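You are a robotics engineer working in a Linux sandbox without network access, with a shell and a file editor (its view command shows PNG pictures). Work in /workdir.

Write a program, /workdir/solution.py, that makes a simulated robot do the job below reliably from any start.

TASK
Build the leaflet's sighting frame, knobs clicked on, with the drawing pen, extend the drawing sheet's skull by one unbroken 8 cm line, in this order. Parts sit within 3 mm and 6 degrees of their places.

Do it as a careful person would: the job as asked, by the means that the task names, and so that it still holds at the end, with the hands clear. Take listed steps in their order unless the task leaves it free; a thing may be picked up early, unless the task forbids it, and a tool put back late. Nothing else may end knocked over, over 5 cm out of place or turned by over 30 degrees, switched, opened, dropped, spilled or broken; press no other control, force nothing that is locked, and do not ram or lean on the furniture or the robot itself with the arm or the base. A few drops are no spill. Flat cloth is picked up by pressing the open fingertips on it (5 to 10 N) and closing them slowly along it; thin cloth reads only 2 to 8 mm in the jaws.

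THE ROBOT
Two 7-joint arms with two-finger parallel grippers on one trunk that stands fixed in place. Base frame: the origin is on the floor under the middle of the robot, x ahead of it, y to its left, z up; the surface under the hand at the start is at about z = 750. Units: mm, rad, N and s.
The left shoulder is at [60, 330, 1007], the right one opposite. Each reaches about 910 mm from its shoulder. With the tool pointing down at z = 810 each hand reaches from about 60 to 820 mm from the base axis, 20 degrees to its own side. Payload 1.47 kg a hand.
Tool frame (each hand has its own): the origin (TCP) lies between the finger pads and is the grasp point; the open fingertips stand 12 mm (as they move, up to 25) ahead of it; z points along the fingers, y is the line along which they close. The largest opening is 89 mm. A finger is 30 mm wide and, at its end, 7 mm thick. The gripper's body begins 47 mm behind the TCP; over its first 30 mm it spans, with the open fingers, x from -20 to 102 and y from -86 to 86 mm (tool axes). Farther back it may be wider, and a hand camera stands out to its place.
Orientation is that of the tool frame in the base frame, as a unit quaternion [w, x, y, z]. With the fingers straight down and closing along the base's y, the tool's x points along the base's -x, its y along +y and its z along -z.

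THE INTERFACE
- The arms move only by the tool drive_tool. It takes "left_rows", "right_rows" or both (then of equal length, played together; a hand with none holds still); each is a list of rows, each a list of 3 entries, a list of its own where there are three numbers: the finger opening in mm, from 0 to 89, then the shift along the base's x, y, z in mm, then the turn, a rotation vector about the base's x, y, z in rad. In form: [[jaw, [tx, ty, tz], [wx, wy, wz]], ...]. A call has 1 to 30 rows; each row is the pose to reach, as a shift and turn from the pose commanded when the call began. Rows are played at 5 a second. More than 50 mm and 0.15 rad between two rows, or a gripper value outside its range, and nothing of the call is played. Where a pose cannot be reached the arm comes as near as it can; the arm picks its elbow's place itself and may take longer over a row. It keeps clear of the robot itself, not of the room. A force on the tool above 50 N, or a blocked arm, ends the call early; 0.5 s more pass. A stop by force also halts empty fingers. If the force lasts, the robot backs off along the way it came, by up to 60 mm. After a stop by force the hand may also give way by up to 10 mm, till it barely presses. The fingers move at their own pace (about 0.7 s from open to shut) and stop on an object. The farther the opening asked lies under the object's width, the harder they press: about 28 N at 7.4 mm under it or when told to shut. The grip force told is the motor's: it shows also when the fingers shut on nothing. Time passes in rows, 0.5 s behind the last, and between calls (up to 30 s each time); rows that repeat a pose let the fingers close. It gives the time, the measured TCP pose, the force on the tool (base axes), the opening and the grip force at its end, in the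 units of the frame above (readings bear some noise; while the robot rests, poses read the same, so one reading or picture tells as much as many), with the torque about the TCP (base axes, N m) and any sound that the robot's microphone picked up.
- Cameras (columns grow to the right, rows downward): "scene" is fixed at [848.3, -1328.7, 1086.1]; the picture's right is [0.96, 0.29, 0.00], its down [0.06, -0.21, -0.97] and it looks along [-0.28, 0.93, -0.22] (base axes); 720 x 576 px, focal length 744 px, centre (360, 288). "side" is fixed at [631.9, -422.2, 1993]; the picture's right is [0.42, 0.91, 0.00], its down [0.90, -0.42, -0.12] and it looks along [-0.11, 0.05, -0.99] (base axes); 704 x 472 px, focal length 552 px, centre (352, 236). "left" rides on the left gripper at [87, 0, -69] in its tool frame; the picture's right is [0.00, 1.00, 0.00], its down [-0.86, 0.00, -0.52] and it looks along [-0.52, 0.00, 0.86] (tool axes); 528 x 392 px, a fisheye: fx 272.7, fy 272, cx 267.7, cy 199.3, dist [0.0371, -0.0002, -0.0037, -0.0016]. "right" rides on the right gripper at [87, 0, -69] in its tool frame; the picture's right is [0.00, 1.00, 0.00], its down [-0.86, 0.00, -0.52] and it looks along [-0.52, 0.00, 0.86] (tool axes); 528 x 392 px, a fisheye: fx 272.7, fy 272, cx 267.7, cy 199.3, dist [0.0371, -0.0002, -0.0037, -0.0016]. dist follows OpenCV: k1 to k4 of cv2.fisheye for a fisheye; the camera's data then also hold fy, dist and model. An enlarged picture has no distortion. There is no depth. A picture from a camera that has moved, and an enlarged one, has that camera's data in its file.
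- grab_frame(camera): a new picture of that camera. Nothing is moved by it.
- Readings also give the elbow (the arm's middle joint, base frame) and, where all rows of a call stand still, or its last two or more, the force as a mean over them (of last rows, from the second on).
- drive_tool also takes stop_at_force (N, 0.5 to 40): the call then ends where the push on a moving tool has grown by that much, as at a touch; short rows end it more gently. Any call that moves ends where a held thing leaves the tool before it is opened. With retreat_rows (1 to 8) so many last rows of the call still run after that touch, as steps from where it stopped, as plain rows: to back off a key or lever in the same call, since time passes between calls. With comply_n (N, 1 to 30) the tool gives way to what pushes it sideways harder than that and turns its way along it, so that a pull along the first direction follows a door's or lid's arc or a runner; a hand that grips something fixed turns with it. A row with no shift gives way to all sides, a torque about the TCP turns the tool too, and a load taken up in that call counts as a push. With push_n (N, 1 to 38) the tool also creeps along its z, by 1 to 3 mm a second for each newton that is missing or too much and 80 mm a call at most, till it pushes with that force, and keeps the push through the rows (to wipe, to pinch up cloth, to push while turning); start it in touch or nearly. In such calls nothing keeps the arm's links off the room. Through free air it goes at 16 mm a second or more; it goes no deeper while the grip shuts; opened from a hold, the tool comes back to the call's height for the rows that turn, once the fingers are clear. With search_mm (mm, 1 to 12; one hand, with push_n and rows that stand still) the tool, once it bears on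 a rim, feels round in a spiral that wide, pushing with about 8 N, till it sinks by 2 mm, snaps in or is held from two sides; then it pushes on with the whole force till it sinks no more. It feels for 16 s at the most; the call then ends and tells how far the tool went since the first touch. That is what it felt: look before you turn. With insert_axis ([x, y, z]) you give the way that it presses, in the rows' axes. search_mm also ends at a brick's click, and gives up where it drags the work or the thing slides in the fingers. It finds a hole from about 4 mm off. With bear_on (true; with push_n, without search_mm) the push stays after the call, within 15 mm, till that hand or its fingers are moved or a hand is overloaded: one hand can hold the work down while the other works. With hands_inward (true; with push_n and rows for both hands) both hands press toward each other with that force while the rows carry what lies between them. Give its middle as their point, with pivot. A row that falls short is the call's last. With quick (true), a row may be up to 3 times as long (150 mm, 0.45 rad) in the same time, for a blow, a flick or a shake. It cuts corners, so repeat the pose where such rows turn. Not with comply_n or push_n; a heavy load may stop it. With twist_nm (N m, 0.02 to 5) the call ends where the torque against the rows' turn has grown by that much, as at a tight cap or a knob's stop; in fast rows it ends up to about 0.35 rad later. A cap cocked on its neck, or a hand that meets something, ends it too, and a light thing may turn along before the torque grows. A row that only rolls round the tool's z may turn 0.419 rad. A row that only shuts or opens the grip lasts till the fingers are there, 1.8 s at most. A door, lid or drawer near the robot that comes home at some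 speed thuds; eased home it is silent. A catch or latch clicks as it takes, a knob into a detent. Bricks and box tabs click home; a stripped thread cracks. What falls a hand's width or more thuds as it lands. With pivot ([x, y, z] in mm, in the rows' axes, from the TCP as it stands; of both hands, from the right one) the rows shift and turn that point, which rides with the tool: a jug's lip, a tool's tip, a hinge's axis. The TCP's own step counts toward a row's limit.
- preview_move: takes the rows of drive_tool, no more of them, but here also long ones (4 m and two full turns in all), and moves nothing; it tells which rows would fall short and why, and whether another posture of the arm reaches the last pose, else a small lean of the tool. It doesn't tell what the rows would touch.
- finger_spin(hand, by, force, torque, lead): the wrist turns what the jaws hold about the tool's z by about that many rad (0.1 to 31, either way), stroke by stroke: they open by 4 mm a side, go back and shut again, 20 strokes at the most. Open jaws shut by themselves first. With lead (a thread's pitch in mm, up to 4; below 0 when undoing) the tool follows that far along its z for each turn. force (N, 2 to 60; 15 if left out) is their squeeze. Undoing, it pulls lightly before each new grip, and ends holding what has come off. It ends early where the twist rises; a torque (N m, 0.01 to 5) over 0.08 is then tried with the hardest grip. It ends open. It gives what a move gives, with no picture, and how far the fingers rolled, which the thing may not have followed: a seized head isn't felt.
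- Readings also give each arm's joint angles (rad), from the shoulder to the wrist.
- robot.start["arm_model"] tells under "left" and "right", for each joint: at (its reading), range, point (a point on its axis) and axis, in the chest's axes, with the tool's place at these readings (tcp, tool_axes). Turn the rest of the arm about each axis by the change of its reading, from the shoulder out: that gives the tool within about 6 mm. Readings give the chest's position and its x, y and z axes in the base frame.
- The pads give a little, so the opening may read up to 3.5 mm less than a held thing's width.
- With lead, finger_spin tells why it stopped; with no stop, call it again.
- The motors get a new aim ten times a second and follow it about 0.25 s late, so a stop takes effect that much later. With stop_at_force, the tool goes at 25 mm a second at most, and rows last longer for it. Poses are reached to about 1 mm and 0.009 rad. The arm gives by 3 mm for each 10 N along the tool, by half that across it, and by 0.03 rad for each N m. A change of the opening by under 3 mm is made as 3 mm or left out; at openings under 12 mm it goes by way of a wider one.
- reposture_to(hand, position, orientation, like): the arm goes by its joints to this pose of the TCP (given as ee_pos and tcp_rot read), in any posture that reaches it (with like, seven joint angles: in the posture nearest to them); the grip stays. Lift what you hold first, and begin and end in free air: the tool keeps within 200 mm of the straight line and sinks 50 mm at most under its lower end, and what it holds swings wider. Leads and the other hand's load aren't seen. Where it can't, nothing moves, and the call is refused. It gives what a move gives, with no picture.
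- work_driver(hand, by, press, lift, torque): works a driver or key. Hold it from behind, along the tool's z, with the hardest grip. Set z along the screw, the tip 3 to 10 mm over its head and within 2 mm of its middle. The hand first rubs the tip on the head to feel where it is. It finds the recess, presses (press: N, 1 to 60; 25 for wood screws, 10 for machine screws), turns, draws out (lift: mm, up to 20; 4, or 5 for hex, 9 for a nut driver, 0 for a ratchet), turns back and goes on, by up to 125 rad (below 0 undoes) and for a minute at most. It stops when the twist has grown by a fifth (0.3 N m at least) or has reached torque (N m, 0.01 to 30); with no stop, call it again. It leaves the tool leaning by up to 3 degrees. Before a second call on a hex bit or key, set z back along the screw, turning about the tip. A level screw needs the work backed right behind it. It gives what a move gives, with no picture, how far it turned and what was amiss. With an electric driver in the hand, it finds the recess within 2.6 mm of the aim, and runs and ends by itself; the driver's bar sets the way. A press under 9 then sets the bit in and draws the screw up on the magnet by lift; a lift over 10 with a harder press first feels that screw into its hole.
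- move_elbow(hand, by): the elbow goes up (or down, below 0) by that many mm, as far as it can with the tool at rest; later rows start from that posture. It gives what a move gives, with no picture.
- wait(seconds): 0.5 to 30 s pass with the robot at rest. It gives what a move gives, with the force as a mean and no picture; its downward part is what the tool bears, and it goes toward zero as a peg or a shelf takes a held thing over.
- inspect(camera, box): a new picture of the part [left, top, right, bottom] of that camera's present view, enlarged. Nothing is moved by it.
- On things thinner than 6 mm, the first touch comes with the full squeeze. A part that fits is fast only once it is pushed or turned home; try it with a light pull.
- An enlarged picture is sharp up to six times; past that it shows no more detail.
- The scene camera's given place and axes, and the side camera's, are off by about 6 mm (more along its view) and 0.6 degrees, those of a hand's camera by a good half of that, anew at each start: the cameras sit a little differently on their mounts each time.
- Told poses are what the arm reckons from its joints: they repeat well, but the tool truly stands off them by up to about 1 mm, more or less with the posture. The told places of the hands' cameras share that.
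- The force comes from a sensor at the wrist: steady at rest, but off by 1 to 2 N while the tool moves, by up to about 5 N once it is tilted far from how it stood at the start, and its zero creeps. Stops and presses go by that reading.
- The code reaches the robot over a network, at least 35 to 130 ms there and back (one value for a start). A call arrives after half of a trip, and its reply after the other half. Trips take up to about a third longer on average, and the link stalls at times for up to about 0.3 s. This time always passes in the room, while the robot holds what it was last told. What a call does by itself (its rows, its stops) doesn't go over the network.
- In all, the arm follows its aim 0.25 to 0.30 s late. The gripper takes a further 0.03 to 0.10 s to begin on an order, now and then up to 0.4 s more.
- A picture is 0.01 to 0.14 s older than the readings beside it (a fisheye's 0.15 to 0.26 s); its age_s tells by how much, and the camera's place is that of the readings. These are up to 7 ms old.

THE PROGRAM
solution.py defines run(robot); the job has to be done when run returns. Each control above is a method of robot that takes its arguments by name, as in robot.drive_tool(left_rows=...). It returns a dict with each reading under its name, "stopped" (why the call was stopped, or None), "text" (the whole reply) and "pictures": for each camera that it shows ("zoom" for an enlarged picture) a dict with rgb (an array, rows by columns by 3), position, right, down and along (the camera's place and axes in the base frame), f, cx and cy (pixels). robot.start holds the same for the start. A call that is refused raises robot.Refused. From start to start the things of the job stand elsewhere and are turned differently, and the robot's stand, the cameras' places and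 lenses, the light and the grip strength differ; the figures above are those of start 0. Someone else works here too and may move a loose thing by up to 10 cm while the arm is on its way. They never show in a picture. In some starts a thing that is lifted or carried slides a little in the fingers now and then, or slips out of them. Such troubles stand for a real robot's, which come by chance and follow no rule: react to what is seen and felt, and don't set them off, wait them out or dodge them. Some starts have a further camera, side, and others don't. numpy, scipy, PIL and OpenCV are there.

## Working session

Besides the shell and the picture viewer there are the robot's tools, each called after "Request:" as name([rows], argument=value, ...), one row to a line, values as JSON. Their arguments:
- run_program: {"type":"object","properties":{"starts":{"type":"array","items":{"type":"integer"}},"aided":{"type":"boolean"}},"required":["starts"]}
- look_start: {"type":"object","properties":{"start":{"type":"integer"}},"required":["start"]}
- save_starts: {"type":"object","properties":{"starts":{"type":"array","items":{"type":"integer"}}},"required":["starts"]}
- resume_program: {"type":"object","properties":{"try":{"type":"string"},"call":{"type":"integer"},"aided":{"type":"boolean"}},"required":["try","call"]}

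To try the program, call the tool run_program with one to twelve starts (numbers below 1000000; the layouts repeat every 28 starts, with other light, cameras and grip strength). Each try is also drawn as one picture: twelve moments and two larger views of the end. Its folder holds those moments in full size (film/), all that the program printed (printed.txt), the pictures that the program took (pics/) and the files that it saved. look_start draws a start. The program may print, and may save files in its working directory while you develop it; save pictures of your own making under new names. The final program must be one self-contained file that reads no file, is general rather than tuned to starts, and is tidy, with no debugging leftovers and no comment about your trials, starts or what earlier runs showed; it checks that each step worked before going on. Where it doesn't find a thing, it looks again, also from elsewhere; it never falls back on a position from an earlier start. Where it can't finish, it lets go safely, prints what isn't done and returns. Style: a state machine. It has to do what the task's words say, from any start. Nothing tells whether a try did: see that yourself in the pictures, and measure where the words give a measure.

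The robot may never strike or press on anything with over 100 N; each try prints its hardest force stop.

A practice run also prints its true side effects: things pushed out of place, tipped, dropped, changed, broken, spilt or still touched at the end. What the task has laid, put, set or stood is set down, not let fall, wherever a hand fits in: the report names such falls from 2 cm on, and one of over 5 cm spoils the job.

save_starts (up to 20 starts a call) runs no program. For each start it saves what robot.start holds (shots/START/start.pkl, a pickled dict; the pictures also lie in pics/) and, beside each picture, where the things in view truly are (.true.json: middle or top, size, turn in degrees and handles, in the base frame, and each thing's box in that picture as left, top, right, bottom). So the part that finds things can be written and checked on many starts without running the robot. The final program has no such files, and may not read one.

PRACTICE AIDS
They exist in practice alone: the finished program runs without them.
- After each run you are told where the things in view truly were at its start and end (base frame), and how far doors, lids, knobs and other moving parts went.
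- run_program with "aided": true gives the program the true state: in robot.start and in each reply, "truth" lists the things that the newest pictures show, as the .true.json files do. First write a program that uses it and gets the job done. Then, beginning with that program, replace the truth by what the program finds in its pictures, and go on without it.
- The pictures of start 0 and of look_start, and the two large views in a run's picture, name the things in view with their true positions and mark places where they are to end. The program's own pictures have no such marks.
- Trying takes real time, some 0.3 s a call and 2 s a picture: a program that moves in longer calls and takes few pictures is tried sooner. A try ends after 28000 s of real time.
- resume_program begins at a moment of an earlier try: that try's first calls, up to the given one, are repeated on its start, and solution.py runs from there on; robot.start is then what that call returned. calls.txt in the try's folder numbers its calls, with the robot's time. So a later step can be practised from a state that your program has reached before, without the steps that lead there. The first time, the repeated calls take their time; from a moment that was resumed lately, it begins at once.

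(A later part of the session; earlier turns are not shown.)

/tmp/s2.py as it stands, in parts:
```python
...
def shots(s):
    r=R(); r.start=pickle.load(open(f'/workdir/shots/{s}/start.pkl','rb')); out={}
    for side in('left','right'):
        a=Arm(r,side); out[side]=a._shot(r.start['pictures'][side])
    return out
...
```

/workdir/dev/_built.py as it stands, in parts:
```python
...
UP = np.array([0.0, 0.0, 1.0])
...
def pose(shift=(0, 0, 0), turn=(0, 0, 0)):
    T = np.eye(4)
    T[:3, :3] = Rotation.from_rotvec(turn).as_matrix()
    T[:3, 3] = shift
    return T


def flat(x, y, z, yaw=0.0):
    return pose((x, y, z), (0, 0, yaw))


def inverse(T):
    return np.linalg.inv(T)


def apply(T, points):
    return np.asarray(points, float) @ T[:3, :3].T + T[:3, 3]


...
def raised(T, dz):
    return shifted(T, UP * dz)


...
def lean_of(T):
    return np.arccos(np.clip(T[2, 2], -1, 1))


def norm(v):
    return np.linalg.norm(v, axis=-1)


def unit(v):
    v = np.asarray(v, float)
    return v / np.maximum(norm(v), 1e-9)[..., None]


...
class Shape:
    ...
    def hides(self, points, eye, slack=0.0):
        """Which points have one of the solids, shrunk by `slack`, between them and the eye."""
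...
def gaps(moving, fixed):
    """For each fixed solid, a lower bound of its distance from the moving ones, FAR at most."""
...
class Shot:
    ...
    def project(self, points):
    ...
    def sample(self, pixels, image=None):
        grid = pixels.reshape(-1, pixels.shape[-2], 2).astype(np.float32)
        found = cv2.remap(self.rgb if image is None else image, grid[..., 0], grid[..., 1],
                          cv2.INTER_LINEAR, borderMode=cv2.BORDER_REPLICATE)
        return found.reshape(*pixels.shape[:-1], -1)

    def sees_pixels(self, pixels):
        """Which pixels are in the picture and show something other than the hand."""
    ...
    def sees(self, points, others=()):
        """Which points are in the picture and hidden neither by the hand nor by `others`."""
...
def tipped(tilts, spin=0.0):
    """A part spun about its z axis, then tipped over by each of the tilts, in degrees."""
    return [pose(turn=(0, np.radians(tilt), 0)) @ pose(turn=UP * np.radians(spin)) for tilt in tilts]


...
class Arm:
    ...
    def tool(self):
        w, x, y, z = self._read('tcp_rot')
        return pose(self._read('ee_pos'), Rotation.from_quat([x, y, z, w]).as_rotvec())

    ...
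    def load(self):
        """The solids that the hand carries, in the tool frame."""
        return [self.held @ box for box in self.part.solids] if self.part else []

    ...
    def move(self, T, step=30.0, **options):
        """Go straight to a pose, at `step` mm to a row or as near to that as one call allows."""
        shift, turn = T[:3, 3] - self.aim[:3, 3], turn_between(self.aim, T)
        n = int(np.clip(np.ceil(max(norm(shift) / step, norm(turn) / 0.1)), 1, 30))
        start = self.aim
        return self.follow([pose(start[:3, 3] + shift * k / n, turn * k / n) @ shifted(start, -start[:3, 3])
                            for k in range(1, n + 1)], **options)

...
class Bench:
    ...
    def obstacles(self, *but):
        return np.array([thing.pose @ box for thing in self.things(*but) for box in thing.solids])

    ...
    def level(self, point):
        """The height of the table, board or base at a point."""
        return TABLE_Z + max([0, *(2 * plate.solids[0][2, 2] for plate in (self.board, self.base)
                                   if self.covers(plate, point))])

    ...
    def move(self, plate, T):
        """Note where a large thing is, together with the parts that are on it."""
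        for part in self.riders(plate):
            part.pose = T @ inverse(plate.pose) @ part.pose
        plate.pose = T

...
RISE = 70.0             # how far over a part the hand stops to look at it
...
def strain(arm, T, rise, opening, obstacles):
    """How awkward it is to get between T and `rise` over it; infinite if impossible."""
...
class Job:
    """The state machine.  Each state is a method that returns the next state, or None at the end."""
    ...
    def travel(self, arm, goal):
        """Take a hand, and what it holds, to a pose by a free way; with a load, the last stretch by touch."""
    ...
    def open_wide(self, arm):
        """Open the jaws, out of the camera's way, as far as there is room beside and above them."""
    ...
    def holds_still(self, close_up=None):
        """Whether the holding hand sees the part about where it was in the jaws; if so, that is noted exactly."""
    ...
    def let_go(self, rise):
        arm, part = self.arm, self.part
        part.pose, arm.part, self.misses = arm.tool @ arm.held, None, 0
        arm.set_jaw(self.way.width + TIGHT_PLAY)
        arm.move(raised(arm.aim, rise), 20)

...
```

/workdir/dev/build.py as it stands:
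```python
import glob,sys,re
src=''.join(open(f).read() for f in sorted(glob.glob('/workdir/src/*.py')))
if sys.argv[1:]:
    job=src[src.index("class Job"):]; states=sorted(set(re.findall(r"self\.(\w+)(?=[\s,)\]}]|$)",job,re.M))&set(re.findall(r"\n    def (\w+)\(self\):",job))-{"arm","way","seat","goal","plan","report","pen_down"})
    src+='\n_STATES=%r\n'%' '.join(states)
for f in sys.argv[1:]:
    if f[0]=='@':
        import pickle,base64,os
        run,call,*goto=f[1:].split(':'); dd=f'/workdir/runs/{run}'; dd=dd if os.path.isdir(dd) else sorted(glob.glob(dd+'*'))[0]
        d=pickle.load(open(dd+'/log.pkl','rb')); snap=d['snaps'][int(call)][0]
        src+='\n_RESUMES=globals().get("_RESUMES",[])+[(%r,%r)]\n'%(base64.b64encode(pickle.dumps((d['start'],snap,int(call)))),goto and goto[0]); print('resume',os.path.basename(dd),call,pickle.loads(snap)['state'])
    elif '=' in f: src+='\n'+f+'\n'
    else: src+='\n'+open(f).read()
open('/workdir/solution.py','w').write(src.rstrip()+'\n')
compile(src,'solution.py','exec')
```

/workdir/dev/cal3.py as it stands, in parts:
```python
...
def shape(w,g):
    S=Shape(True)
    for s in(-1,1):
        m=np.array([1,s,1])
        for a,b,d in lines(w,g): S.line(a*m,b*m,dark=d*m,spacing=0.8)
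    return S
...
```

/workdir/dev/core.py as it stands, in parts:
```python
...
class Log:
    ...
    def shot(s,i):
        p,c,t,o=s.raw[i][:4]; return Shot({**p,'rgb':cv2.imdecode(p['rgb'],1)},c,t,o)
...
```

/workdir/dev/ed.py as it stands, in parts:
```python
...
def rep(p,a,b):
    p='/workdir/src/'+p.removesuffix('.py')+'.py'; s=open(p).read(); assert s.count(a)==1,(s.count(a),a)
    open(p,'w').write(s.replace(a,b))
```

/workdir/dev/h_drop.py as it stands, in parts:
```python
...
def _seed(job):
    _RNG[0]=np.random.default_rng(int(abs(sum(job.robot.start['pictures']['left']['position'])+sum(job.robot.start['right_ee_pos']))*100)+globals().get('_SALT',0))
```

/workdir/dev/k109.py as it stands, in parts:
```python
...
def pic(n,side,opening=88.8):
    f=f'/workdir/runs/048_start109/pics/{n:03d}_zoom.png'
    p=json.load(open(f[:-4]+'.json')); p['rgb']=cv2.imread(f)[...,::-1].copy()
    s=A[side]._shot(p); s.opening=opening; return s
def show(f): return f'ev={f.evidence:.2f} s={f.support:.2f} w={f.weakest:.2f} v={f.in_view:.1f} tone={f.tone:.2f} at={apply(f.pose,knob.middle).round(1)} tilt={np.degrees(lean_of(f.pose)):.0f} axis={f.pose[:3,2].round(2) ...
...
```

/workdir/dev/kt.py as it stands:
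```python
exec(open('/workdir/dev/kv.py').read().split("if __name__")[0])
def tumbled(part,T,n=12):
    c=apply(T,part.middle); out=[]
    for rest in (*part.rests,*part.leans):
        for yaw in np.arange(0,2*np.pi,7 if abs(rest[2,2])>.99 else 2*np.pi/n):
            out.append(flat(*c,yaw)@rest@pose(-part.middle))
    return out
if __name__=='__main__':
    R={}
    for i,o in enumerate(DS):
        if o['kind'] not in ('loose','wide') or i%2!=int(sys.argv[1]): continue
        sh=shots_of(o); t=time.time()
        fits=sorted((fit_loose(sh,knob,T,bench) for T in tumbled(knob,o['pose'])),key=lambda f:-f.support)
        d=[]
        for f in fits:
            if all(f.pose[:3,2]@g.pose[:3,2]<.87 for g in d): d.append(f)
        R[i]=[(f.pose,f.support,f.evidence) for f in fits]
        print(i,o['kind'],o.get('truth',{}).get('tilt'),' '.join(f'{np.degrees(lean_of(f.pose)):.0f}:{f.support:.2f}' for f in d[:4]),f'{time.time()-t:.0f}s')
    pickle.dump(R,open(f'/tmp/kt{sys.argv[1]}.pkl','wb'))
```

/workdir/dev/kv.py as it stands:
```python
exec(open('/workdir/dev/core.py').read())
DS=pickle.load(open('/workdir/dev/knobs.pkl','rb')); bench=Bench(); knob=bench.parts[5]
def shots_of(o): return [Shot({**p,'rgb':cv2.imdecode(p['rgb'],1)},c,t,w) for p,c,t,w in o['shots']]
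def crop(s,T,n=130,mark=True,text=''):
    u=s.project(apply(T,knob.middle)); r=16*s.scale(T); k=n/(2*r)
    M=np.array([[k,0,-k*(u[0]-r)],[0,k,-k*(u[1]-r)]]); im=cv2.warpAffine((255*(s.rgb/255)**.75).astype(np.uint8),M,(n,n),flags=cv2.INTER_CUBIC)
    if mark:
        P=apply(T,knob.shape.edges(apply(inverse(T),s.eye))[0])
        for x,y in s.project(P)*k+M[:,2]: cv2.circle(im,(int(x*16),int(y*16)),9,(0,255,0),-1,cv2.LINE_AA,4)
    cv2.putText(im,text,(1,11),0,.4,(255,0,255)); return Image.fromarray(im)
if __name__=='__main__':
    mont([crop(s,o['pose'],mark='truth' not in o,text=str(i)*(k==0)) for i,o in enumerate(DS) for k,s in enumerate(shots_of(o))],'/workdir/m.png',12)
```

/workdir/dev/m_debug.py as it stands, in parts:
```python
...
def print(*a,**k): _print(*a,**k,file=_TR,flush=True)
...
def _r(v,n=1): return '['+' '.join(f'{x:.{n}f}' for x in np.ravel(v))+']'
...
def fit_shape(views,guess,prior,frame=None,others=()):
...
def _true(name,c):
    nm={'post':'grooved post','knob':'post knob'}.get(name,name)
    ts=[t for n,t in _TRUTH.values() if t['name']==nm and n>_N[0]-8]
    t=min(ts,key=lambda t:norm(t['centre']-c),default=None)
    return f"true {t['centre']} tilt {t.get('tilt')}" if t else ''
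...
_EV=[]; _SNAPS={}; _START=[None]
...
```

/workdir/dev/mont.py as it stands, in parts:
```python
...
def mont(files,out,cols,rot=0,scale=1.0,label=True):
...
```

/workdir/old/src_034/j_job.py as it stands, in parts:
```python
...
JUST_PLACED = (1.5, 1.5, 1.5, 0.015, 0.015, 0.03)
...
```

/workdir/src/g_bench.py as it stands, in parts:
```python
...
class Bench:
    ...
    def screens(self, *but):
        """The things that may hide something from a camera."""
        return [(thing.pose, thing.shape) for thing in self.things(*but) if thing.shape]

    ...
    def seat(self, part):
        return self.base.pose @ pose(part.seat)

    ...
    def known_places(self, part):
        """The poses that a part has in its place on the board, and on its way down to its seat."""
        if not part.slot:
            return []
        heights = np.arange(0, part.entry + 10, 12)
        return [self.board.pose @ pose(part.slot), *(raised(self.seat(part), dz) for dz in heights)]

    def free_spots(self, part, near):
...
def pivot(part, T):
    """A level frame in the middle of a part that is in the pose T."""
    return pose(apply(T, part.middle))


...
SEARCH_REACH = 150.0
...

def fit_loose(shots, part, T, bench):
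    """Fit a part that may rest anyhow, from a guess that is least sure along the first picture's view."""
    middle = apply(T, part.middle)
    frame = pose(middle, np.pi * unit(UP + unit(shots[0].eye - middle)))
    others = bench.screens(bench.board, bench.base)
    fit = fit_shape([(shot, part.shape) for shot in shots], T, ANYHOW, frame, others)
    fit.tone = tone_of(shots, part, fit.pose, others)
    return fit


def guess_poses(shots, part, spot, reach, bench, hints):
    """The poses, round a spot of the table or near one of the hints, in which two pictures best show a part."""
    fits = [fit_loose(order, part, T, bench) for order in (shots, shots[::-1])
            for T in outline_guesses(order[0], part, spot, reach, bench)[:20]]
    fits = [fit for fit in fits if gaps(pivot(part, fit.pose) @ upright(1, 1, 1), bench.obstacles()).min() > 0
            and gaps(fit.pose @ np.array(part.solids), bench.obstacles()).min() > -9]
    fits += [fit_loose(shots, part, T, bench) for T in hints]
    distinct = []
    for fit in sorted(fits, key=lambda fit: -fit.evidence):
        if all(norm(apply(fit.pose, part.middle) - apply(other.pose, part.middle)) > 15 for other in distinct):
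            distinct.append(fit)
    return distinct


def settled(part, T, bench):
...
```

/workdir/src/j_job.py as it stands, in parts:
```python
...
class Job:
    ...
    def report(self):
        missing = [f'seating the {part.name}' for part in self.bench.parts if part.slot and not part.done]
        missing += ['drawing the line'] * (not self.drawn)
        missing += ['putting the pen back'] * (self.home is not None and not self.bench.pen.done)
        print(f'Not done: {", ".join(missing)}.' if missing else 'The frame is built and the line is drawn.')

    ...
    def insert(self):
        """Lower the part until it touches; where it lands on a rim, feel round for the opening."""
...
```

View /workdir/m.png

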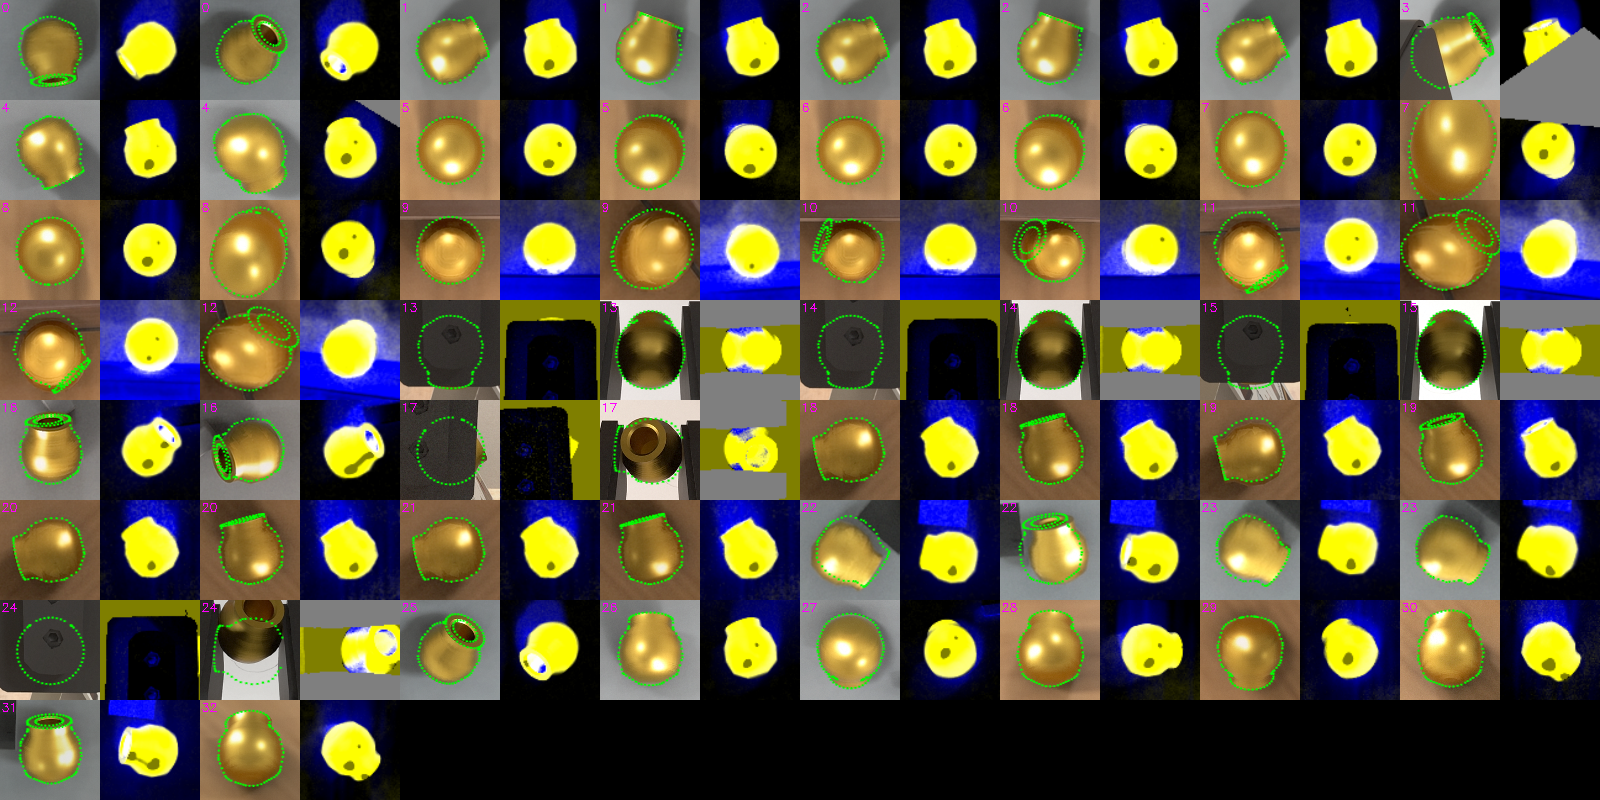

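```bash
cd /workdir && export OMP_NUM_THREADS=1 OPENBLAS_NUM_THREADS=1 && cat > dev/kr.py <<'EOF'
exec(open("/workdir/dev/kt.py").read().rsplit("if __name__",1)[0])
TRUE={0:107,16:107,25:107,**{i:0 for i in range(5,13)}}
def raw(shot,part,T):
    middle=apply(T,part.middle); steps=np.arange(-20,20.1,0.5)
    frame=pose(middle,np.pi*unit(UP+unit(shot.eye-middle)))
    backdrop=apply(frame,np.stack(np.meshgrid(steps,steps,-15),-1)[:,:,0])
    pixels=shot.project(backdrop)
    return backdrop,np.log(shot.sample(pixels,shot.smooth)+10),shot.sees_pixels(pixels)
def temps(shot,part,poses,backdrop):
    out=[]
    for T in poses:
        points,eye=apply(inverse(T),backdrop[6:-6,6:-6]),apply(inverse(T),shot.eye)
        r=norm(points+(eye-points)*points[...,2:]/(points[...,2:]-eye[2]))+99*(eye[2]>0)
        out.append((part.shape.hides(points,eye),r.astype(np.float16)))
    return out
if not os.path.exists('/tmp/kr.pkl'):
    C={}
    for i,o in enumerate(DS):
        if o['kind']=='held': continue
        P=tumbled(knob,o['pose'],36); C[i]=(P,[(*raw(s,knob,P[0])[1:],temps(s,knob,P,raw(s,knob,P[0])[0])) for s in shots_of(o)])
    pickle.dump(C,open('/tmp/kr.pkl','wb'))
C=pickle.load(open('/tmp/kr.pkl','rb'))
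def ev(th,soft,w,ring,off,hl=True):
    res={}
    for i,(P,V) in C.items():
        sc=0
        for logs,seen,tt in V:
            tint,light=logs@knob.tint,logs[...,1]; bg=np.median(tint[::80]); fg=np.median(tint[28:-28,28:-28])
            brass=np.clip(((tint-bg)/max(fg-bg,.2)-th)/soft,-1,1)
            light=light-np.median(light[28:-28,28:-28])
            if hl: brass=np.where(light>0.35,np.maximum(brass,0),brass)
            dark=np.clip(-light,0,1.2)-off
            m=np.float32(np.dstack([brass,w*dark])*seen[...,None])
            sc=sc+np.array([cv2.matchTemplate(m,np.float32(np.dstack([b,(1+ring)*(r<4.2)-ring*(r<7)])),cv2.TM_CCORR).max()/4 for b,r in tt])
        true=TRUE.get(i,DS[i].get('truth',{}).get('tilt',84)); ok=np.array([abs(np.degrees(lean_of(T))-true)<10 for T in P])
        res[i]=sc[ok].max()-sc[~ok].max()
    return res
if __name__=='__main__':
    for a in eval(sys.argv[1]):
        r=ev(*a); print(a,'median %.0f'%np.median(list(r.values())),' '.join(f'{i}:{r[i]:.0f}' for i in sorted(r,key=r.get)[:9]))
EOF
python dev/kr.py "[(.4,.25,2,0,.5)]"; (python dev/kr.py "[(.3,.25,2,0,.5),(.5,.25,2,0,.5),(.4,.4,2,0,.5),(.4,.25,2,0,.5,False)]" > /tmp/o0 & python dev/kr.py "[(.4,.25,2,.56,0),(.4,.25,1,.56,0),(.4,.25,1,0,.5),(.4,.25,2,.2,.4)]" > /tmp/o1; wait); cat /tmp/o0 /tmp/o1
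```

```text
(0.4, 0.25, 2, 0, 0.5) median 23 51:-19 37:-17 47:-16 41:-7 46:-3 35:-1 45:3 12:4 29:5
(0.3, 0.25, 2, 0, 0.5) median 23 45:-27 51:-20 12:-17 11:-15 47:-15 9:-4 10:-3 49:2 46:6
(0.5, 0.25, 2, 0, 0.5) median 21 37:-47 41:-28 35:-28 51:-18 47:-16 46:-11 40:-10 33:-6 42:2
(0.4, 0.4, 2, 0, 0.5) median 19 51:-18 47:-15 37:-12 45:-9 41:-7 12:-6 11:-4 46:-1 35:1
(0.4, 0.25, 2, 0, 0.5, False) median 22 37:-24 51:-19 47:-16 35:-10 41:-7 46:-3 33:1 30:3 45:3
(0.4, 0.25, 2, 0.56, 0) median 15 16:-32 34:-18 38:-11 37:-9 46:-6 33:-4 41:-0 32:2 49:3
(0.4, 0.25, 1, 0.56, 0) median 11 34:-32 38:-14 16:-9 37:-9 46:-6 33:-4 49:0 41:0 35:2
(0.4, 0.25, 1, 0, 0.5) median 17 51:-15 37:-13 47:-9 46:-4 41:-3 35:1 33:2 34:4 29:5
(0.4, 0.25, 2, 0.2, 0.4) median 22 16:-13 37:-12 46:-4 41:-1 33:2 35:3 45:3 29:5 12:6/workdir/dev/kr.py:14: RuntimeWarning: overflow encountered in cast
  out.append((part.shape.hides(points,eye),r.astype(np.float16)))
```

```bash
cd /workdir && sed -n 1,330p src/h_plan.py
```

```text
# ---------------------------------------------------------------------------- planning

JAW_PLAY = 14.0         # how much wider than a part the jaws open to take it
TIGHT_PLAY = 8.0        # the same for a part that lies, and for letting go
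WIDE_OPEN = 88.0
HOVER = 22.0            # how far over the frame a part is held while it is lined up
RISE = 70.0             # how far over a part the hand stops to look at it
STAND_OFF = 40.0        # how much of the way from there goes along the fingers
EASY_REACH = 600.0      # how far ahead of the robot
PITCHES = (0.0, 0.15, -0.15, 0.35, -0.35, 0.6, -0.6, 0.85, -0.85, 1.1, -1.1)
MEETING_POINTS = [(400, 0, 960), (400, 130, 900), (380, -110, 990)]


def over(T):
    """Where the hand stops to look before it goes to T."""
    return raised(backed(T, STAND_OFF), RISE - STAND_OFF)


def strain(arm, T, rise, opening, obstacles):
    """How awkward it is to get between T and `rise` over it; infinite if impossible."""
    hand = T @ hand_solids(opening)
    if T[2, 2] > 0.3 or gaps(hand, obstacles).min() < 0.5:
        return np.inf
    postures = []
    for dz in (rise, 0):
        postures.append(arm.model.solve(raised(T, dz)))
        if postures[-1] is None:
            return np.inf
    path = [flat(0, 0, dz) @ hand for dz in np.arange(15, rise + 15, 15)]
    path += [P @ hand_solids(opening) for P in (backed(T, STAND_OFF), over(T)) if rise and T[2, 2] > -0.99]
    room = gaps(np.concatenate([*path, arm.model.solids(postures[-1], opening)]), obstacles)
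    if room.min() < 0.5:
        return np.inf
    return (2 * np.exp(-room / 8).sum() + 3 * np.exp(-min(map(arm.model.margin, postures)) / 0.15)
            + 0.03 * norm(turn_between(arm.aim, T)))


def turned_poses(T, turns):
    return [T @ pose(turn=UP * 2 * np.pi * k / turns) for k in range(turns)]


def easiest(arm, poses, grip, rise, opening, obstacles):
    """Of several poses of a part, the one that is easiest to come down to, with its strain."""
    strains = [(T, strain(arm, T @ grip, rise, opening, obstacles)) for T in poses]
    return min(strains, key=lambda pair: pair[1], default=(None, np.inf))


def outlook(arm, point, distance, obstacles, slant=0 * UP, bearing=(0.1, 0, 0)):
    """A tool pose from which the camera looks down at a point, or None.

    `slant` moves the camera off the vertical; `bearing` turns the point off the picture's middle.
    """
    inward = unit((arm.shoulder - point) * (1, 1, 0))
    for lean in np.arange(0, 1.3, 0.25):
        back = unit(UP + slant + lean * inward)
        camera = pose(point + distance * back, np.pi * unit(UP + back)) @ pose(turn=(np.pi, 0, 0))
        poses = [T @ inverse(pose(turn=bearing)) for T in turned_poses(camera, 8)]
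        T, cost = easiest(arm, poses, inverse(arm.mount), 0, WIDE_OPEN, obstacles)
        if cost < 1.5:
            return T @ inverse(arm.mount)
    return None


def two_outlooks(arm, points, distance, bench, slant):
    """Tool poses that show points from two sides, with little in the way; none if there are no two."""
    centre, obstacles = points.mean(0), bench.obstacles()
    goals = [outlook(arm, centre, distance, obstacles, slant + side) for side in (0 * UP, *0.5 * circle(6))]

    def back(T):
        return unit((T @ arm.mount)[:3, 3] - centre)

    def hidden(T):
        eye = centre + distance * back(T)
        shares = [shape.hides(apply(inverse(P), points), apply(inverse(P), eye)) for P, shape in bench.screens()]
        return np.any(shares, axis=0).mean() + 0.3 * norm(back(T) - unit(UP + slant))

    goals = sorted((T for T in goals if T is not None), key=hidden)
    return next(([goals[0], T] for T in goals[1:] if norm(back(T) - back(goals[0])) > 0.3), [])


def within_reach(arm, T):
    """The posture for T, drawn toward the shoulder as far as it takes to be reached."""
    inward = unit((arm.shoulder - T[:3, 3]) * (1, 1, 0))
    postures = (arm.model.solve(shifted(T, distance * inward)) for distance in range(0, 200, 20))
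    return next((joints for joints in postures if joints is not None), None)


def find_route(arm, goal, obstacles):
    """Two postures: the hand goes straight to the first, by the joints to the second, then straight to the goal.

    Where it can, it leaves room for its load to slide and swing down.
    """
    carried = np.array([*hand_solids(max(arm.opening, arm.jaw)), *arm.load()])

    def straight_is_clear(end, posture, room):
        via = arm.model.forward(posture)[0]
        steps = np.linspace(end, via, 2 + int(norm((via - end)[:3, 3]) / 15))
        needed = np.minimum(gaps(end @ carried, obstacles) - 1, room)
        return np.all(gaps([T @ carried for T in steps], obstacles) >= needed)

    def swept(posture, hang):
        T = arm.model.forward(posture)[0]
        return [*arm.model.solids(posture, 0)[-2:], *T @ carried, pose(T[:3, 3]) @ upright(10, 10, -hang)]

    heights = np.arange(min(arm.aim[2, 3], goal[2, 3]), 1250, 20)
    for room, hang, back, z in product((8, 0), (arm.hang(), 1), (0, 100), heights):
        vias = (backed(T, back) for T in (arm.aim, goal))
        first, second = (within_reach(arm, at_height(T, max(z, T[2, 3]))) for T in vias)
        first = arm.joints if first is None else first
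        if (second is not None and gaps([swept(q, hang) for q in np.linspace(first, second, 40)], obstacles).min() > 20
                and straight_is_clear(arm.aim, first, room) and straight_is_clear(goal, second, room)):
            return first, second
    raise Blocked(f'there is no free way for the {arm.side} arm')


# ---------------------------------------------------------------------------- choosing a grip

@dataclass
class Way:
    """How a part gets from where it is to where it goes next."""
    starts: list                    # its equivalent poses; once an arm is chosen, the best alone
    grip: np.ndarray                # the tool in its frame
    width: float
    play: float
    cost: float
    arm: Arm = None
    end: np.ndarray = None
    purpose: str = 'lay'            # or 'seat', 'present', 'drag', 'tip up', 'draw' or 'put back'
    backstop: np.ndarray = None     # for tipping up: where the other hand stands
    path: list = ()                 # and the poses that the tool goes through; for drawing: the line's ends


def present_hold(arm):
    """The way in which a hand has its part now."""
    return Way([arm.tool @ arm.held], inverse(arm.held), arm.opening, TIGHT_PLAY, 0, arm)


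def stands(T):
    return lean_of(T) < 0.35


def standing_picks(part, T):
    return [Way(turned_poses(P, part.turns), grip, part.width, JAW_PLAY, 0.1 * rank)
            for P in both_ends(part, T) if stands(P) for rank, grip in enumerate(part.grips)]


def low_grip(point, depth, width, yaw, pitch, roll):
    """A tool pose with `point` between the pads, whose lowest corners reach `depth` under it."""
    slope = abs(np.sin(pitch))
    aside = max(0.0, 15 - depth / (2 * slope + 1e-6))
    behind = (depth - (16 - aside) * slope) / np.cos(pitch)
    return hand_down(point, yaw, pitch, roll) @ pose((np.sign(pitch) * aside, 0, behind - fingertip(width)))


def grips_across(part, T, hold, side, pitch):
    """Picks across a part in the pose T at one of its holds, the deepest and squarest first."""
    half, axes = np.diag(part.solids[0])[:3], T[:3, :3].T
    across, upward = sorted(np.delete([0, 1, 2], np.argmax(half + UP)), key=lambda k: abs(axes[k, 2]) + half[k] // 30)
    across, rolls = (1, (0.0, 0.08, -0.08, 0.15, -0.15)) if part.turns == ROUND else (across, (0.0,))
    closing, width = side * axes[across], 2 * half[across]
    starts = turned_poses(T, part.turns) if abs(T[2, 2]) > 0.999 else [T]
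    for share, roll in product((1.0, 0.75, 0.5), rolls):
        depth = share * (min(half[upward], 10) - 1.2 - abs(roll) * (width / 2 + TIGHT_PLAY / 2 + 7.5))
        tool = low_grip(apply(T, hold), depth, width, np.arctan2(-closing[0], closing[1]), pitch,
                        roll + np.arcsin(closing[2]))
        if depth > 1.4:
            yield Way(starts, inverse(T) @ tool, width, TIGHT_PLAY, 1.5 - share + 0.8 * abs(pitch) + 5 * abs(roll))


def loose_picks(part, T, obstacles):
    """For each hold and slant of the hand, the best pick that is clear of the part's own shape and of obstacles."""
    def is_clear(way):
        hand = way.grip @ hand_solids(way.width + way.play)
        return gaps(hand, part.solids).min() > 0.5 and any(gaps(P @ hand, obstacles).min() > 0.5 for P in way.starts)

    found = []
    for P, (rank, hold), side, pitch in product(both_ends(part, T), enumerate(part.holds), (1, -1), PITCHES):
        way = next(filter(is_clear, grips_across(part, P, hold, side, pitch)), None)
        if way and (P[2, 2] > -0.5 or not part.flips):
            found.append(replace(way, cost=way.cost + 0.2 * rank))
    return found


def reachable(ways, arms, obstacles):
    """The picks that an arm can make, the easiest first.  The first arm is preferred."""
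    found = []
    for (rank, arm), way in product(enumerate(arms), ways):
        start, cost = easiest(arm, way.starts, way.grip, RISE, way.width + way.play, obstacles)
        if cost < np.inf:
            found.append(replace(way, starts=[start], arm=arm, cost=way.cost + cost + 0.3 * rank))
    return sorted(found, key=lambda way: way.cost)


def best_way(ways, ends, rise, obstacles, purpose='lay'):
    """Of the reachable picks, the best that also reaches one of the poses `ends`; else None."""
    best = None
    for way in ways:
        if best and way.cost > best.cost - 0.3:
            break
        shut = way.grip @ hand_solids(way.width)
        open_ends = [T for T in ends if gaps(T @ shut, obstacles).min() > 0]
        end, cost = easiest(way.arm, open_ends, way.grip, rise, way.width + TIGHT_PLAY, obstacles)
        if way.cost + cost < (best.cost if best else np.inf):
            best = replace(way, end=end, cost=way.cost + cost, purpose=purpose)
    return best


def poses_on(spots, part, rests):
    """A part over each of the spots in each of the rests, turned all ways."""
    return [flat(*spot, yaw) @ set_on(part, rest, 0 * UP)
            for spot in spots for rest in rests for yaw in np.arange(8) * np.pi / 4]


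class Planner:
    """Finds the next way for a part of the frame.  Its plans take reachable picks and give a way or None."""

    def __init__(self, bench, part, T, arms):
        self.bench, self.part, self.pose, self.both = bench, part, T, arms
        self.arms = [arm for arm in arms if not arm.part]
        self.around = bench.obstacles(part)                     # in the way of taking it
        self.obstacles = bench.obstacles(part, bench.helper)    # and of putting it down
        self.rests = [P for rest in part.rests for P in turned_poses(rest, 1 if part.turns == ROUND else 2)]

    def seats_from(self, T):
        return self.to_seat(reachable(standing_picks(self.part, T), self.both, self.obstacles))

    @cached_property
    def spots(self):
        """Free spots of the table from which the part, once it stands there, can be seated."""
        return [spot for spot in self.bench.free_spots(self.part, self.pose)[:7] if self.seats_from(pose(spot))][:4]

    @cached_property
    def on_base(self):
        """The poses in which it can stand on the base, before the frame, and be seated from there."""
        bench, part = self.bench, self.part
        T = bench.base.pose @ pose((0, -30, 22))
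        is_free = gaps(T @ np.array(part.solids), bench.obstacles(part, bench.base)).min() > 15
        return turned_poses(T, part.turns) if is_free and self.seats_from(T) else []

    def way(self):
        """A way to the part's seat; else one that stands it up; else one to where that can be done."""
        part, T = self.part, self.pose
        return (self.to_seat(reachable(standing_picks(part, T), self.arms, self.around)) or self.onward(T)
                or self.to_lie(self.picks(T)))

    def way_from(self, hold, keep):
        """A way on for a held part: to its seat if the hold is one to `keep`, else to where it is taken anew."""
        plans = [self.to_seat, self.to_stand, self.to_other_hand, self.to_lie][0 if keep else 1:]
        return next(filter(None, (plan([hold]) for plan in plans)), None)

    def picks(self, T):
        ways = standing_picks(self.part, T) + loose_picks(self.part, T, self.around)
        return reachable(ways, self.arms, self.around)

    def onward(self, T):
        ways = self.picks(T)
        if stands(T):
            return self.to_seat(ways) or self.to_stand(ways) or self.to_other_hand(ways)
        if self.part.rights:
            return self.to_stand(ways) or self.to_seat(ways)
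        return self.to_seat(ways) or self.to_other_hand(ways) or self.to_stand(ways)

    def to_seat(self, ways):
        seats = turned_poses(raised(self.bench.seat(self.part), self.part.fall), self.part.turns)
        return best_way(ways, seats, lift_off(self.part), self.obstacles, 'seat')

    def to_stand(self, ways):
        """Stand the part on the bare table, or else on the base, unless it is too thin for that."""
        if not self.part.rests:
            return None
        on_table = poses_on(self.spots, self.part, tipped({0, self.part.rights}))
        return best_way(ways, on_table, RISE, self.obstacles) or best_way(ways, self.on_base, RISE, self.obstacles)

    def to_other_hand(self, ways):
        """Hold the part up, upright, for the other hand to take it on from there."""
        part, ends = self.part, poses_on(MEETING_POINTS, self.part, [STANDING])
        takes = [T @ grip @ hand_solids(part.width + JAW_PLAY)
                 for T in turned_poses(STANDING, part.turns) for grip in part.grips]
        ways = [way for way in ways if self.bench.helper.pose is None and any(
            gaps(way.grip @ hand_solids(way.width + way.play), take).min() > 2 for take in takes)]
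        for plan, way in product((self.to_seat, self.to_stand), ways[:12]):
            giver, taker, opening = way.arm, self.both[way.arm is self.both[0]], way.width + TIGHT_PLAY
            costs = [sum(strain(giver, backed(T @ way.grip, back), 0, opening, self.obstacles) for back in (0, 90))
                     for T in ends]
            for T in [ends[k] for k in np.argsort(costs)[:6] if costs[k] < 3]:
                around = np.array([*self.obstacles, *giver.model.solids(giver.model.solve(T @ way.grip), opening + 4)])
                if plan(reachable(standing_picks(part, T), [taker], around)):
                    return replace(way, end=T, purpose='present')
        return None

    def to_lie(self, ways):
        """Lay the part on the bare table where it can be taken onward."""
        moves = (best_way(ways, [T], RISE, self.obstacles) for T in poses_on(self.spots, self.part, self.rests))
        return next((way for way in moves if way and self.onward(way.end)), None)


def over_bare_table(arm, bench):
    """A pose from which the hand can lower its load, however that hangs, onto the bare table; or None."""
    poses = [hand_down(spot + 50 * UP, yaw, pitch) for spot in bench.free_spots(arm.part, arm.tool)
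             for yaw in np.arange(8) * np.pi / 4 for pitch in (0.0, 0.3, 0.6, 0.9)]
    costs = [strain(arm, T, arm.hang(), arm.opening + TIGHT_PLAY, bench.obstacles()) + 3 * T[2, 2] for T in poses]
    return raised(poses[np.argmin(costs)], arm.hang() - 30) if min(costs, default=np.inf) < np.inf else None


def fingertips_on(point, heading):
    """Poses of the closed hand that touch a point with the fingertips' front edge, and how far they reach back."""
    yaw, tip = np.arctan2(heading[1], heading[0]), fingertip(0)
    level = [(hand_down(point - lead * heading + tip * UP, yaw + turn), 2 * lead)
             for turn, lead in ((0, 12), (np.pi, 12), (np.pi / 2, 5), (-np.pi / 2, 5))]
    leaning = [(hand_down(point, yaw + turn, pitch) @ pose((np.sign(pitch) * 15, 0, -tip)), 5)
               for turn in np.arange(8) * np.pi / 4 for pitch in (0.4, -0.4, 0.75)]
    return level + leaning


def plan_drag(bench, part, arms):
    """A stroke of the closed fingertips on top of a part that draws it into the open; None if there is none.

    A part that rolls falls behind the fingertips, which limits the stroke.
    """
    T, obstacles, ways = part.pose, bench.obstacles(part), []
    points = apply(T, part.lattice(np.linspace(-1, 1, 9)))
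    foot = points[points[:, 2].argmin()]
    for heading, far in product(circle(16), (20, 42)):
        rooms = np.array([gaps(shifted(T, step * heading) @ np.array(part.solids), obstacles)
                          for step in np.linspace(0, far, 4)])
        ahead = foot + (far + 10) * heading
        if np.any(rooms < np.minimum(rooms[0], 2) - 1) or bench.level(ahead) < bench.level(foot):
            continue
        crowding = 10 * np.exp(-rooms[-1] / 20).sum() - far / 40
        crowding += 40 * np.exp((TABLE_FRONT - ahead[0]) / 50) + max(0, ahead[0] - EASY_REACH) / 3
```

```bash
cd /workdir && export OMP_NUM_THREADS=1 OPENBLAS_NUM_THREADS=1 && cat > /tmp/e.py <<'EOF'
import sys; sys.path.insert(0,'/workdir/dev')
from ed import *
rep('src/g_bench.py','''def guess_poses(shots, part, spot, reach, bench, hints):''','''def knob_scores(shot, knob, poses, others):
    """How well a picture shows a knob's brass and its dark bore in each of some poses, give or take 3 mm."""
    centre, steps = apply(poses[0], knob.holds[0]), np.arange(-18, 18.1, 0.5)
    plane = apply(facing(centre, shot.eye), np.stack(np.meshgrid(steps, steps, 0), -1)[:, :, 0])
    logs = np.log(shot.sample(shot.project(plane), shot.smooth) + 10)
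    around, core = np.median(logs[[0, -1]], (0, 1)), np.median(logs[25:-25, 25:-25], (0, 1))
    share, dark = (logs - around) @ knob.tint / max((core - around) @ knob.tint, 0.2), (core - logs)[..., 1]
    brass = np.clip(4 * share - 1.6, -1.0 * (dark > -0.35), 1)      # a highlight counts for nothing
    signs = np.float32(np.dstack([brass, np.clip(2 * dark - 1, -1, 1.4)]) * shot.sees(plane, others)[..., None])
    scores = []
    for back in map(inverse, poses):
        eye, rays = apply(back, shot.eye), (plane[6:-6, 6:-6] - shot.eye) @ back[:3, :3].T
        bore = (norm(eye * rays[..., 2:] - rays * eye[2]) < 4.2 * rays[..., 2])
        parts = np.float32(np.dstack([knob.shape.hides(eye + 1.3 * rays, eye), bore]))
        scores.append(cv2.matchTemplate(signs, parts, cv2.TM_CCORR).max())
    return np.array(scores)


def knob_pose(shots, knob, T, bench):
    """How a knob near the pose T rests.  Its edges fit at any tilt, as it is nearly a ball, so its colours decide."""
    poses = [flat(*apply(T, knob.holds[0]), yaw) @ rest @ inverse(pose(knob.holds[0]))
             for rest in (*knob.rests, *knob.leans) for yaw in np.radians(range(0, 360, 10))]
    others = bench.screens(bench.board, bench.base)
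    T = poses[sum(knob_scores(shot, knob, poses, others) for shot in shots).argmax()]
    return fit_shape([(shot, knob.shape) for shot in shots], T, JUST_PLACED, pivot(knob, T), others).pose


def guess_poses(shots, part, spot, reach, bench, hints):''')
rep('src/g_bench.py','''    middle = apply(T, part.middle)
    frame = pose(middle, np.pi * unit(UP + unit(shots[0].eye - middle)))
    others = bench.screens(bench.board, bench.base)
''','''    frame, others = facing(apply(T, part.middle), shots[0].eye), bench.screens(bench.board, bench.base)
''')
rep('src/g_bench.py','''def fit_loose(''','''def facing(point, eye):
    """A frame at a point whose z axis points at the eye."""
    return pose(point, np.pi * unit(UP + unit(eye - point)))


def fit_loose(''')
rep('src/g_bench.py','''            distinct.append(fit)
    return distinct''','''            distinct.append(fit)
    if distinct and part.name == 'knob' and reach < SEARCH_REACH:
        distinct[0].pose = knob_pose(shots, part, distinct[0].pose, bench)
    return distinct''')
rep('src/g_bench.py','''        """The poses that a part has in its place on the board, and on its way down to its seat."""
        if not part.slot:
            return []
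        heights = np.arange(0, part.entry + 10, 12)
        return [self.board.pose @ pose(part.slot), *(raised(self.seat(part), dz) for dz in heights)]
''','''        """The poses that a part has in its place on the board, on its way down to its seat and on the top rail."""
        if not part.slot:
            return []
        over_seat = [raised(self.seat(part), dz) for dz in range(0, part.entry + 10, 12)]
        on_rail = [self.base.pose @ pose((x, *part.seat[1:])) for x in range(-64, 65, 8) if part.name == 'knob']
        return [self.board.pose @ pose(part.slot), *over_seat, *on_rail]
''')
rep('src/j_job.py','''        missing = [f'seating the {part.name}' for part in self.bench.parts if part.slot and not part.done]
''','''        loose = [part.name for part in self.bench.parts if part.slot and not part.done]
        missing = [f'seating both {name}s' if loose.count(name) > 1 else f'seating a {name}'
                   for name in dict.fromkeys(loose)]
''')
EOF
python /tmp/e.py; cat dev/ed.py | head -20; cat > /tmp/a.py <<'EOF'
exec(open('/workdir/dev/kv.py').read().rsplit("if __name__",1)[0])
ims=[]
for i,o in enumerate(DS):
    if o['kind']=='loose':
        sh=shots_of(o); t=time.time(); T=knob_pose(sh,knob,o['pose'],bench); ims+=[crop(s,T,text=f'{i} {np.degrees(lean_of(T)):.0f}') for s in sh]
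print(time.time()-t)
exec(open('/workdir/dev/k109.py').read().split("if __name__")[0])
for a,b in((358,360),(363,365)):
    sh=[pic(a,'right'),pic(b,'right')]
    wide=guess_poses(sh,knob,np.array([440,-166,750.]),SEARCH_REACH,bench,bench.known_places(knob))
    for f in wide[:2]: print(show(f))
mont(ims,'/workdir/m.png',10)
EOF
rm -f m.png; python /tmp/a.py; sed -n 120,175p dev/m_debug.py; cat dev/h_skip.py
```

```text
def sub(p,a,b,new):
    p='/workdir/src/'+p.removesuffix('.py')+'.py'; s=open(p).read(); i=s.index(a); j=s.index(b,i) if b else len(s)
    open(p,'w').write(s[:i]+new+s[j:])
def rep(p,a,b):
    p='/workdir/src/'+p.removesuffix('.py')+'.py'; s=open(p).read(); assert s.count(a)==1,(s.count(a),a)
    open(p,'w').write(s.replace(a,b))
    return _pk.dumps(dict(state=state,job={k:_plain(job,v) for k,v in vars(job).items() if k not in('robot','bench','_arms') and not isinstance(v,TopView)},
        things=[{k:v for k,v in vars(t).items() if k in('pose','done','last_seen') or k=='solids' and t is job.bench.helper} for t in _things(job)],
        arms={a.side:{k:(_strip(v) if k=='reply' else _plain(job,v)) for k,v in vars(a).items() if k not in('robot','model','lens')} for a in job.arms}))
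def _restore(job,d):
    job._arms={a.side:a for a in job.arms}
    for t,v in zip(_things(job),d['things']): vars(t).update(v)
    for side,v in d['arms'].items(): vars(job._arms[side]).update({k:_rich(job,x) for k,x in v.items()})
    vars(job).update({k:_rich(job,v) for k,v in d['job'].items()})
    first=Job.calibrate
    def once(self):
        Job.calibrate=first; return getattr(self,globals().get('_GOTO') or d['state'])
    Job.calibrate=once
import re as _re, inspect as _in
for _n,_f in list(vars(Job).items()):
    if callable(_f) and _n in _STATES.split(): _wrap(_n)
def run(robot):
    spy=_Spy(robot)
    if '_RESUMES' in globals():
        import base64
        def off(r):
            arms=_pk.loads(_pk.loads(base64.b64decode(r[0]))[1])['arms']
            return sum(norm(np.subtract(a['reply'][s+'_ee_pos'],robot.start[s+'_ee_pos'])) for s,a in arms.items())
        r=min(_RESUMES,key=off)
        if off(r)<3 and robot.start['time_s']>0:
            globals().update(_RESUME=r[0],_GOTO=r[1]); spy.start,d,_N[0]=_pk.loads(base64.b64decode(_RESUME)); _blank(spy.start)
    _START[0]=_strip(spy.start); job=Job(spy); _JOB[0]=job
    if '_RESUME' in globals(): _restore(job,_pk.loads(d))
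    if '_hook' in globals(): _hook(job)
    if '_UPTO' in globals():
        choose0=Job.choose; n0=sum(p.done for p in job.bench.parts)
        Job.choose=lambda self: None if sum(p.done for p in self.bench.parts)>=n0+_UPTO else choose0(self)
    try: job.run()
    except Trouble: pass
    except Exception: print(_tb.format_exc()[-900:]); _EV.append('CRASH '+_tb.format_exc()[-300:])
    finally:
        _pk.dump(dict(fits=_FITS,shots=_SHOTS,truth=_TRUTH,snaps=_SNAPS,start=_START[0]),open('log.pkl','wb'))
        _TR.close(); _print('SUMMARY seated',sum(p.done for p in job.bench.parts),'calls',_N[0],'MB',__import__('resource').getrusage(0).ru_maxrss//1024,'events',_EV)
def _hook(job):
    f0=Job.find_parts
    def f(self,*a):
        f0(self,*a)
        for p in self.bench.parts[:-1]: p.done=True
    Job.find_parts=f
    t0=Job.pen_tip
    def t(self):
        p=t0(self); print('      ** tip lag',_r(self.line[1]-p)); return p
    Job.pen_tip=tTraceback (most recent call last):
  File "/tmp/e.py", line 3, in <module>
    rep('src/g_bench.py','''def guess_poses(shots, part, spot, reach, bench, hints):''','''def knob_scores(shot, knob, poses, others):
    ~~~^^^^^^^^^^^^^^^^^^^^^^^^^^^^^^^^^^^^^^^^^^^^^^^^^^^^^^^^^^^^^^^^^^^^^^^^^^^^^^^^^^^^^^^^^^^^^^^^^^^^^^^^^^^^^^^^^^^^^^^^^^^^^^^
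        """How well a picture shows a knob's brass and its dark bore in each of some poses, give or take 3 mm."""
        ^^^^^^^^^^^^^^^^^^^^^^^^^^^^^^^^^^^^^^^^^^^^^^^^^^^^^^^^^^^^^^^^^^^^^^^^^^^^^^^^^^^^^^^^^^^^^^^^^^^^^^^^^
    ...<24 lines>...
    
    
    def guess_poses(shots, part, spot, reach, bench, hints):''')
    ^^^^^^^^^^^^^^^^^^^^^^^^^^^^^^^^^^^^^^^^^^^^^^^^^^^^^^^^^^^^
  File "/workdir/dev/ed.py", line 5, in rep
    p='/workdir/src/'+p.removesuffix('.py')+'.py'; s=open(p).read(); assert s.count(a)==1,(s.count(a),a)
                                                     ~~~~^^^
FileNotFoundError: [Errno 2] No such file or directory: '/workdir/src/src/g_bench.py'
Traceback (most recent call last):
  File "/tmp/a.py", line 5, in <module>
    sh=shots_of(o); t=time.time(); T=knob_pose(sh,knob,o['pose'],bench); ims+=[crop(s,T,text=f'{i} {np.degrees(lean_of(T)):.0f}') for s in sh]
                                     ^^^^^^^^^
NameError: name 'knob_pose' is not defined
```

View /workdir/m.png

```text
The path /workdir/m.png does not exist. Please provide a valid path.
```

```bash
cd /workdir && export OMP_NUM_THREADS=1 OPENBLAS_NUM_THREADS=1 && sed -i "s#rep('src/#rep('#" /tmp/e.py && python /tmp/e.py && rm -f m.png && python /tmp/a.py
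```

```text
2.1479313373565674
ev=0.52 s=0.52 w=0.45 v=1.0 tone=0.87 at=[ 438.3 -188.6  917.7] tilt=4 axis=[0.02 0.07 1.  ]
ev=0.18 s=0.48 w=0.24 v=0.3 tone=0.86 at=[ 430.7 -203.   774.1] tilt=3 axis=[ 0.04 -0.02  1.  ]
ev=0.59 s=0.59 w=0.53 v=1.0 tone=0.84 at=[ 439.9 -187.9  918.3] tilt=8 axis=[0.14 0.04 0.99]
ev=0.21 s=0.31 w=0.21 v=0.9 tone=0.38 at=[ 351.  -200.9  781.1] tilt=102 axis=[ 0.38 -0.9  -0.2 ]
```

View /workdir/m.png

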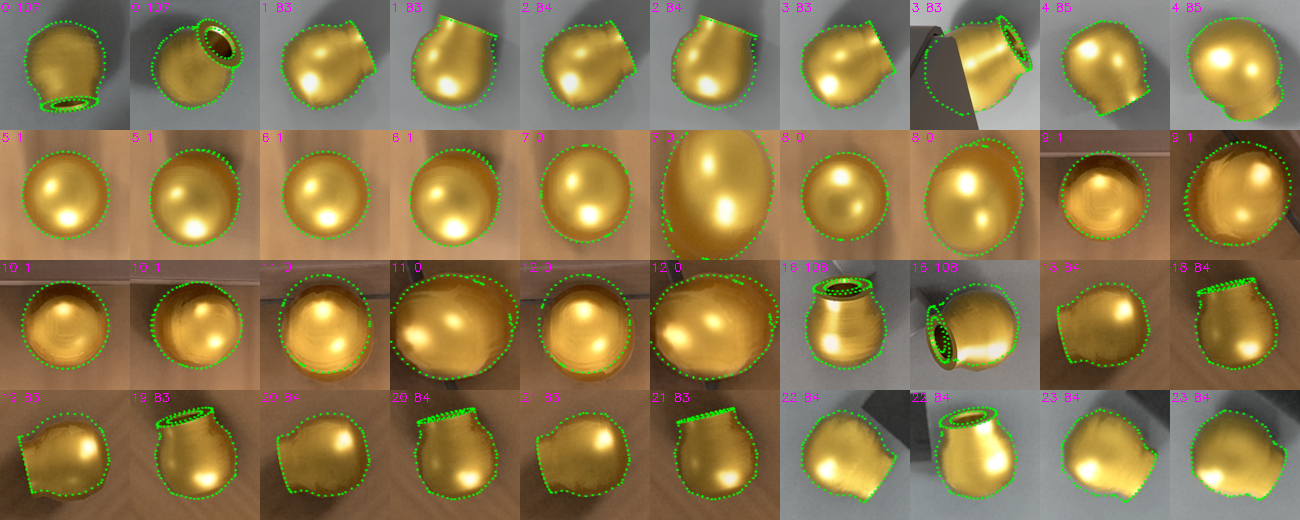

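```bash
cd /workdir && export OMP_NUM_THREADS=1 OPENBLAS_NUM_THREADS=1 && cat > /tmp/e.py <<'EOF'
import sys; sys.path.insert(0,'/workdir/dev')
from ed import *
rep('g_bench','''        on_rail = [self.base.pose @ pose((x, *part.seat[1:])) for x in range(-64, 65, 8) if part.name == 'knob']
''','''        on_rail = [self.seat(part) @ flat(-np.sign(part.seat[0]) * x, 0, 0)
                   for x in range(16, 140, 8) if part.name == 'knob']
''')
EOF
python /tmp/e.py; cat > dev/h_knob.py <<'EOF'

# ======== dev only: the knob is laid down at random tilts again and again (_LOOPS times); frame is not built
def _hook(job):
    _seed(job); rng=_RNG[0]; n=[0]
    f0=Job.find_parts
    def f(self,*a):
        f0(self,*a)
        for k,p in enumerate(self.bench.parts): p.done=k!=5
    Job.find_parts=f
    def toss(self,tilts):
        arm,part,b=self.arm,self.part,self.bench; n[0]+=1
        if n[0]>_LOOPS: return self.give_up
        obs=b.obstacles()
        for k in range(600):
            if k%150==0: want=tilts[min(k//150,len(tilts)-1)]
            c=[apply(b.base.pose,(rng.uniform(-130,130),rng.uniform(-20,120),0)),np.array([rng.uniform(340,600),rng.uniform(-200,150),0])][rng.integers(2)]
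            if c[0]<340: continue
            c[2]=b.level(c)+rng.uniform(22,34)
            T=flat(*c,rng.uniform(0,7))@tipped((want+rng.normal()*8,),rng.uniform(0,360))[0]@pose(-part.middle); goal=T@inverse(arm.held)
            if gaps(T@np.array(part.solids),obs).min()>3 and strain(arm,goal,RISE,34,obs)<6: break
        else: return self.set_down
        self.travel(arm,raised(goal,30)); arm.move(goal); self.let_go(RISE); self.open_wide(arm)
        print('  ** TOSSED',want,_r(c)); part.last_seen,part.pose=c,None; self.setbacks=self.misses=0
        return self.search
    def align(self):
        arm=self.arm; ok=self.holds_still(); c=apply(arm.tool@arm.held,self.part.middle)
        print('  ** HELD',ok,_r(c),_true('knob',c)); _EV.append(f"{int(ok)}/{_true('knob',c).split()[-1:]}")
        return toss(self,[rng.choice([62,70,80]),55,45,30])
    align.__name__='align'; Job.align=align
    use0=Job.use
    def use(self):
        if lean_of(self.arm.tool@self.arm.held)>1 and lean_of(self.arm.tool@self.arm.held)<1.6 and rng.uniform()<0.75:
            return toss(self,[rng.choice([110,146,146,165,175]),146,130,107])
        return use0(self)
    use.__name__='use'; Job.use=use
EOF
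python dev/build.py dev/m_debug.py dev/h_knob.py "_LOOPS=6"
```

```text
(no output)
```

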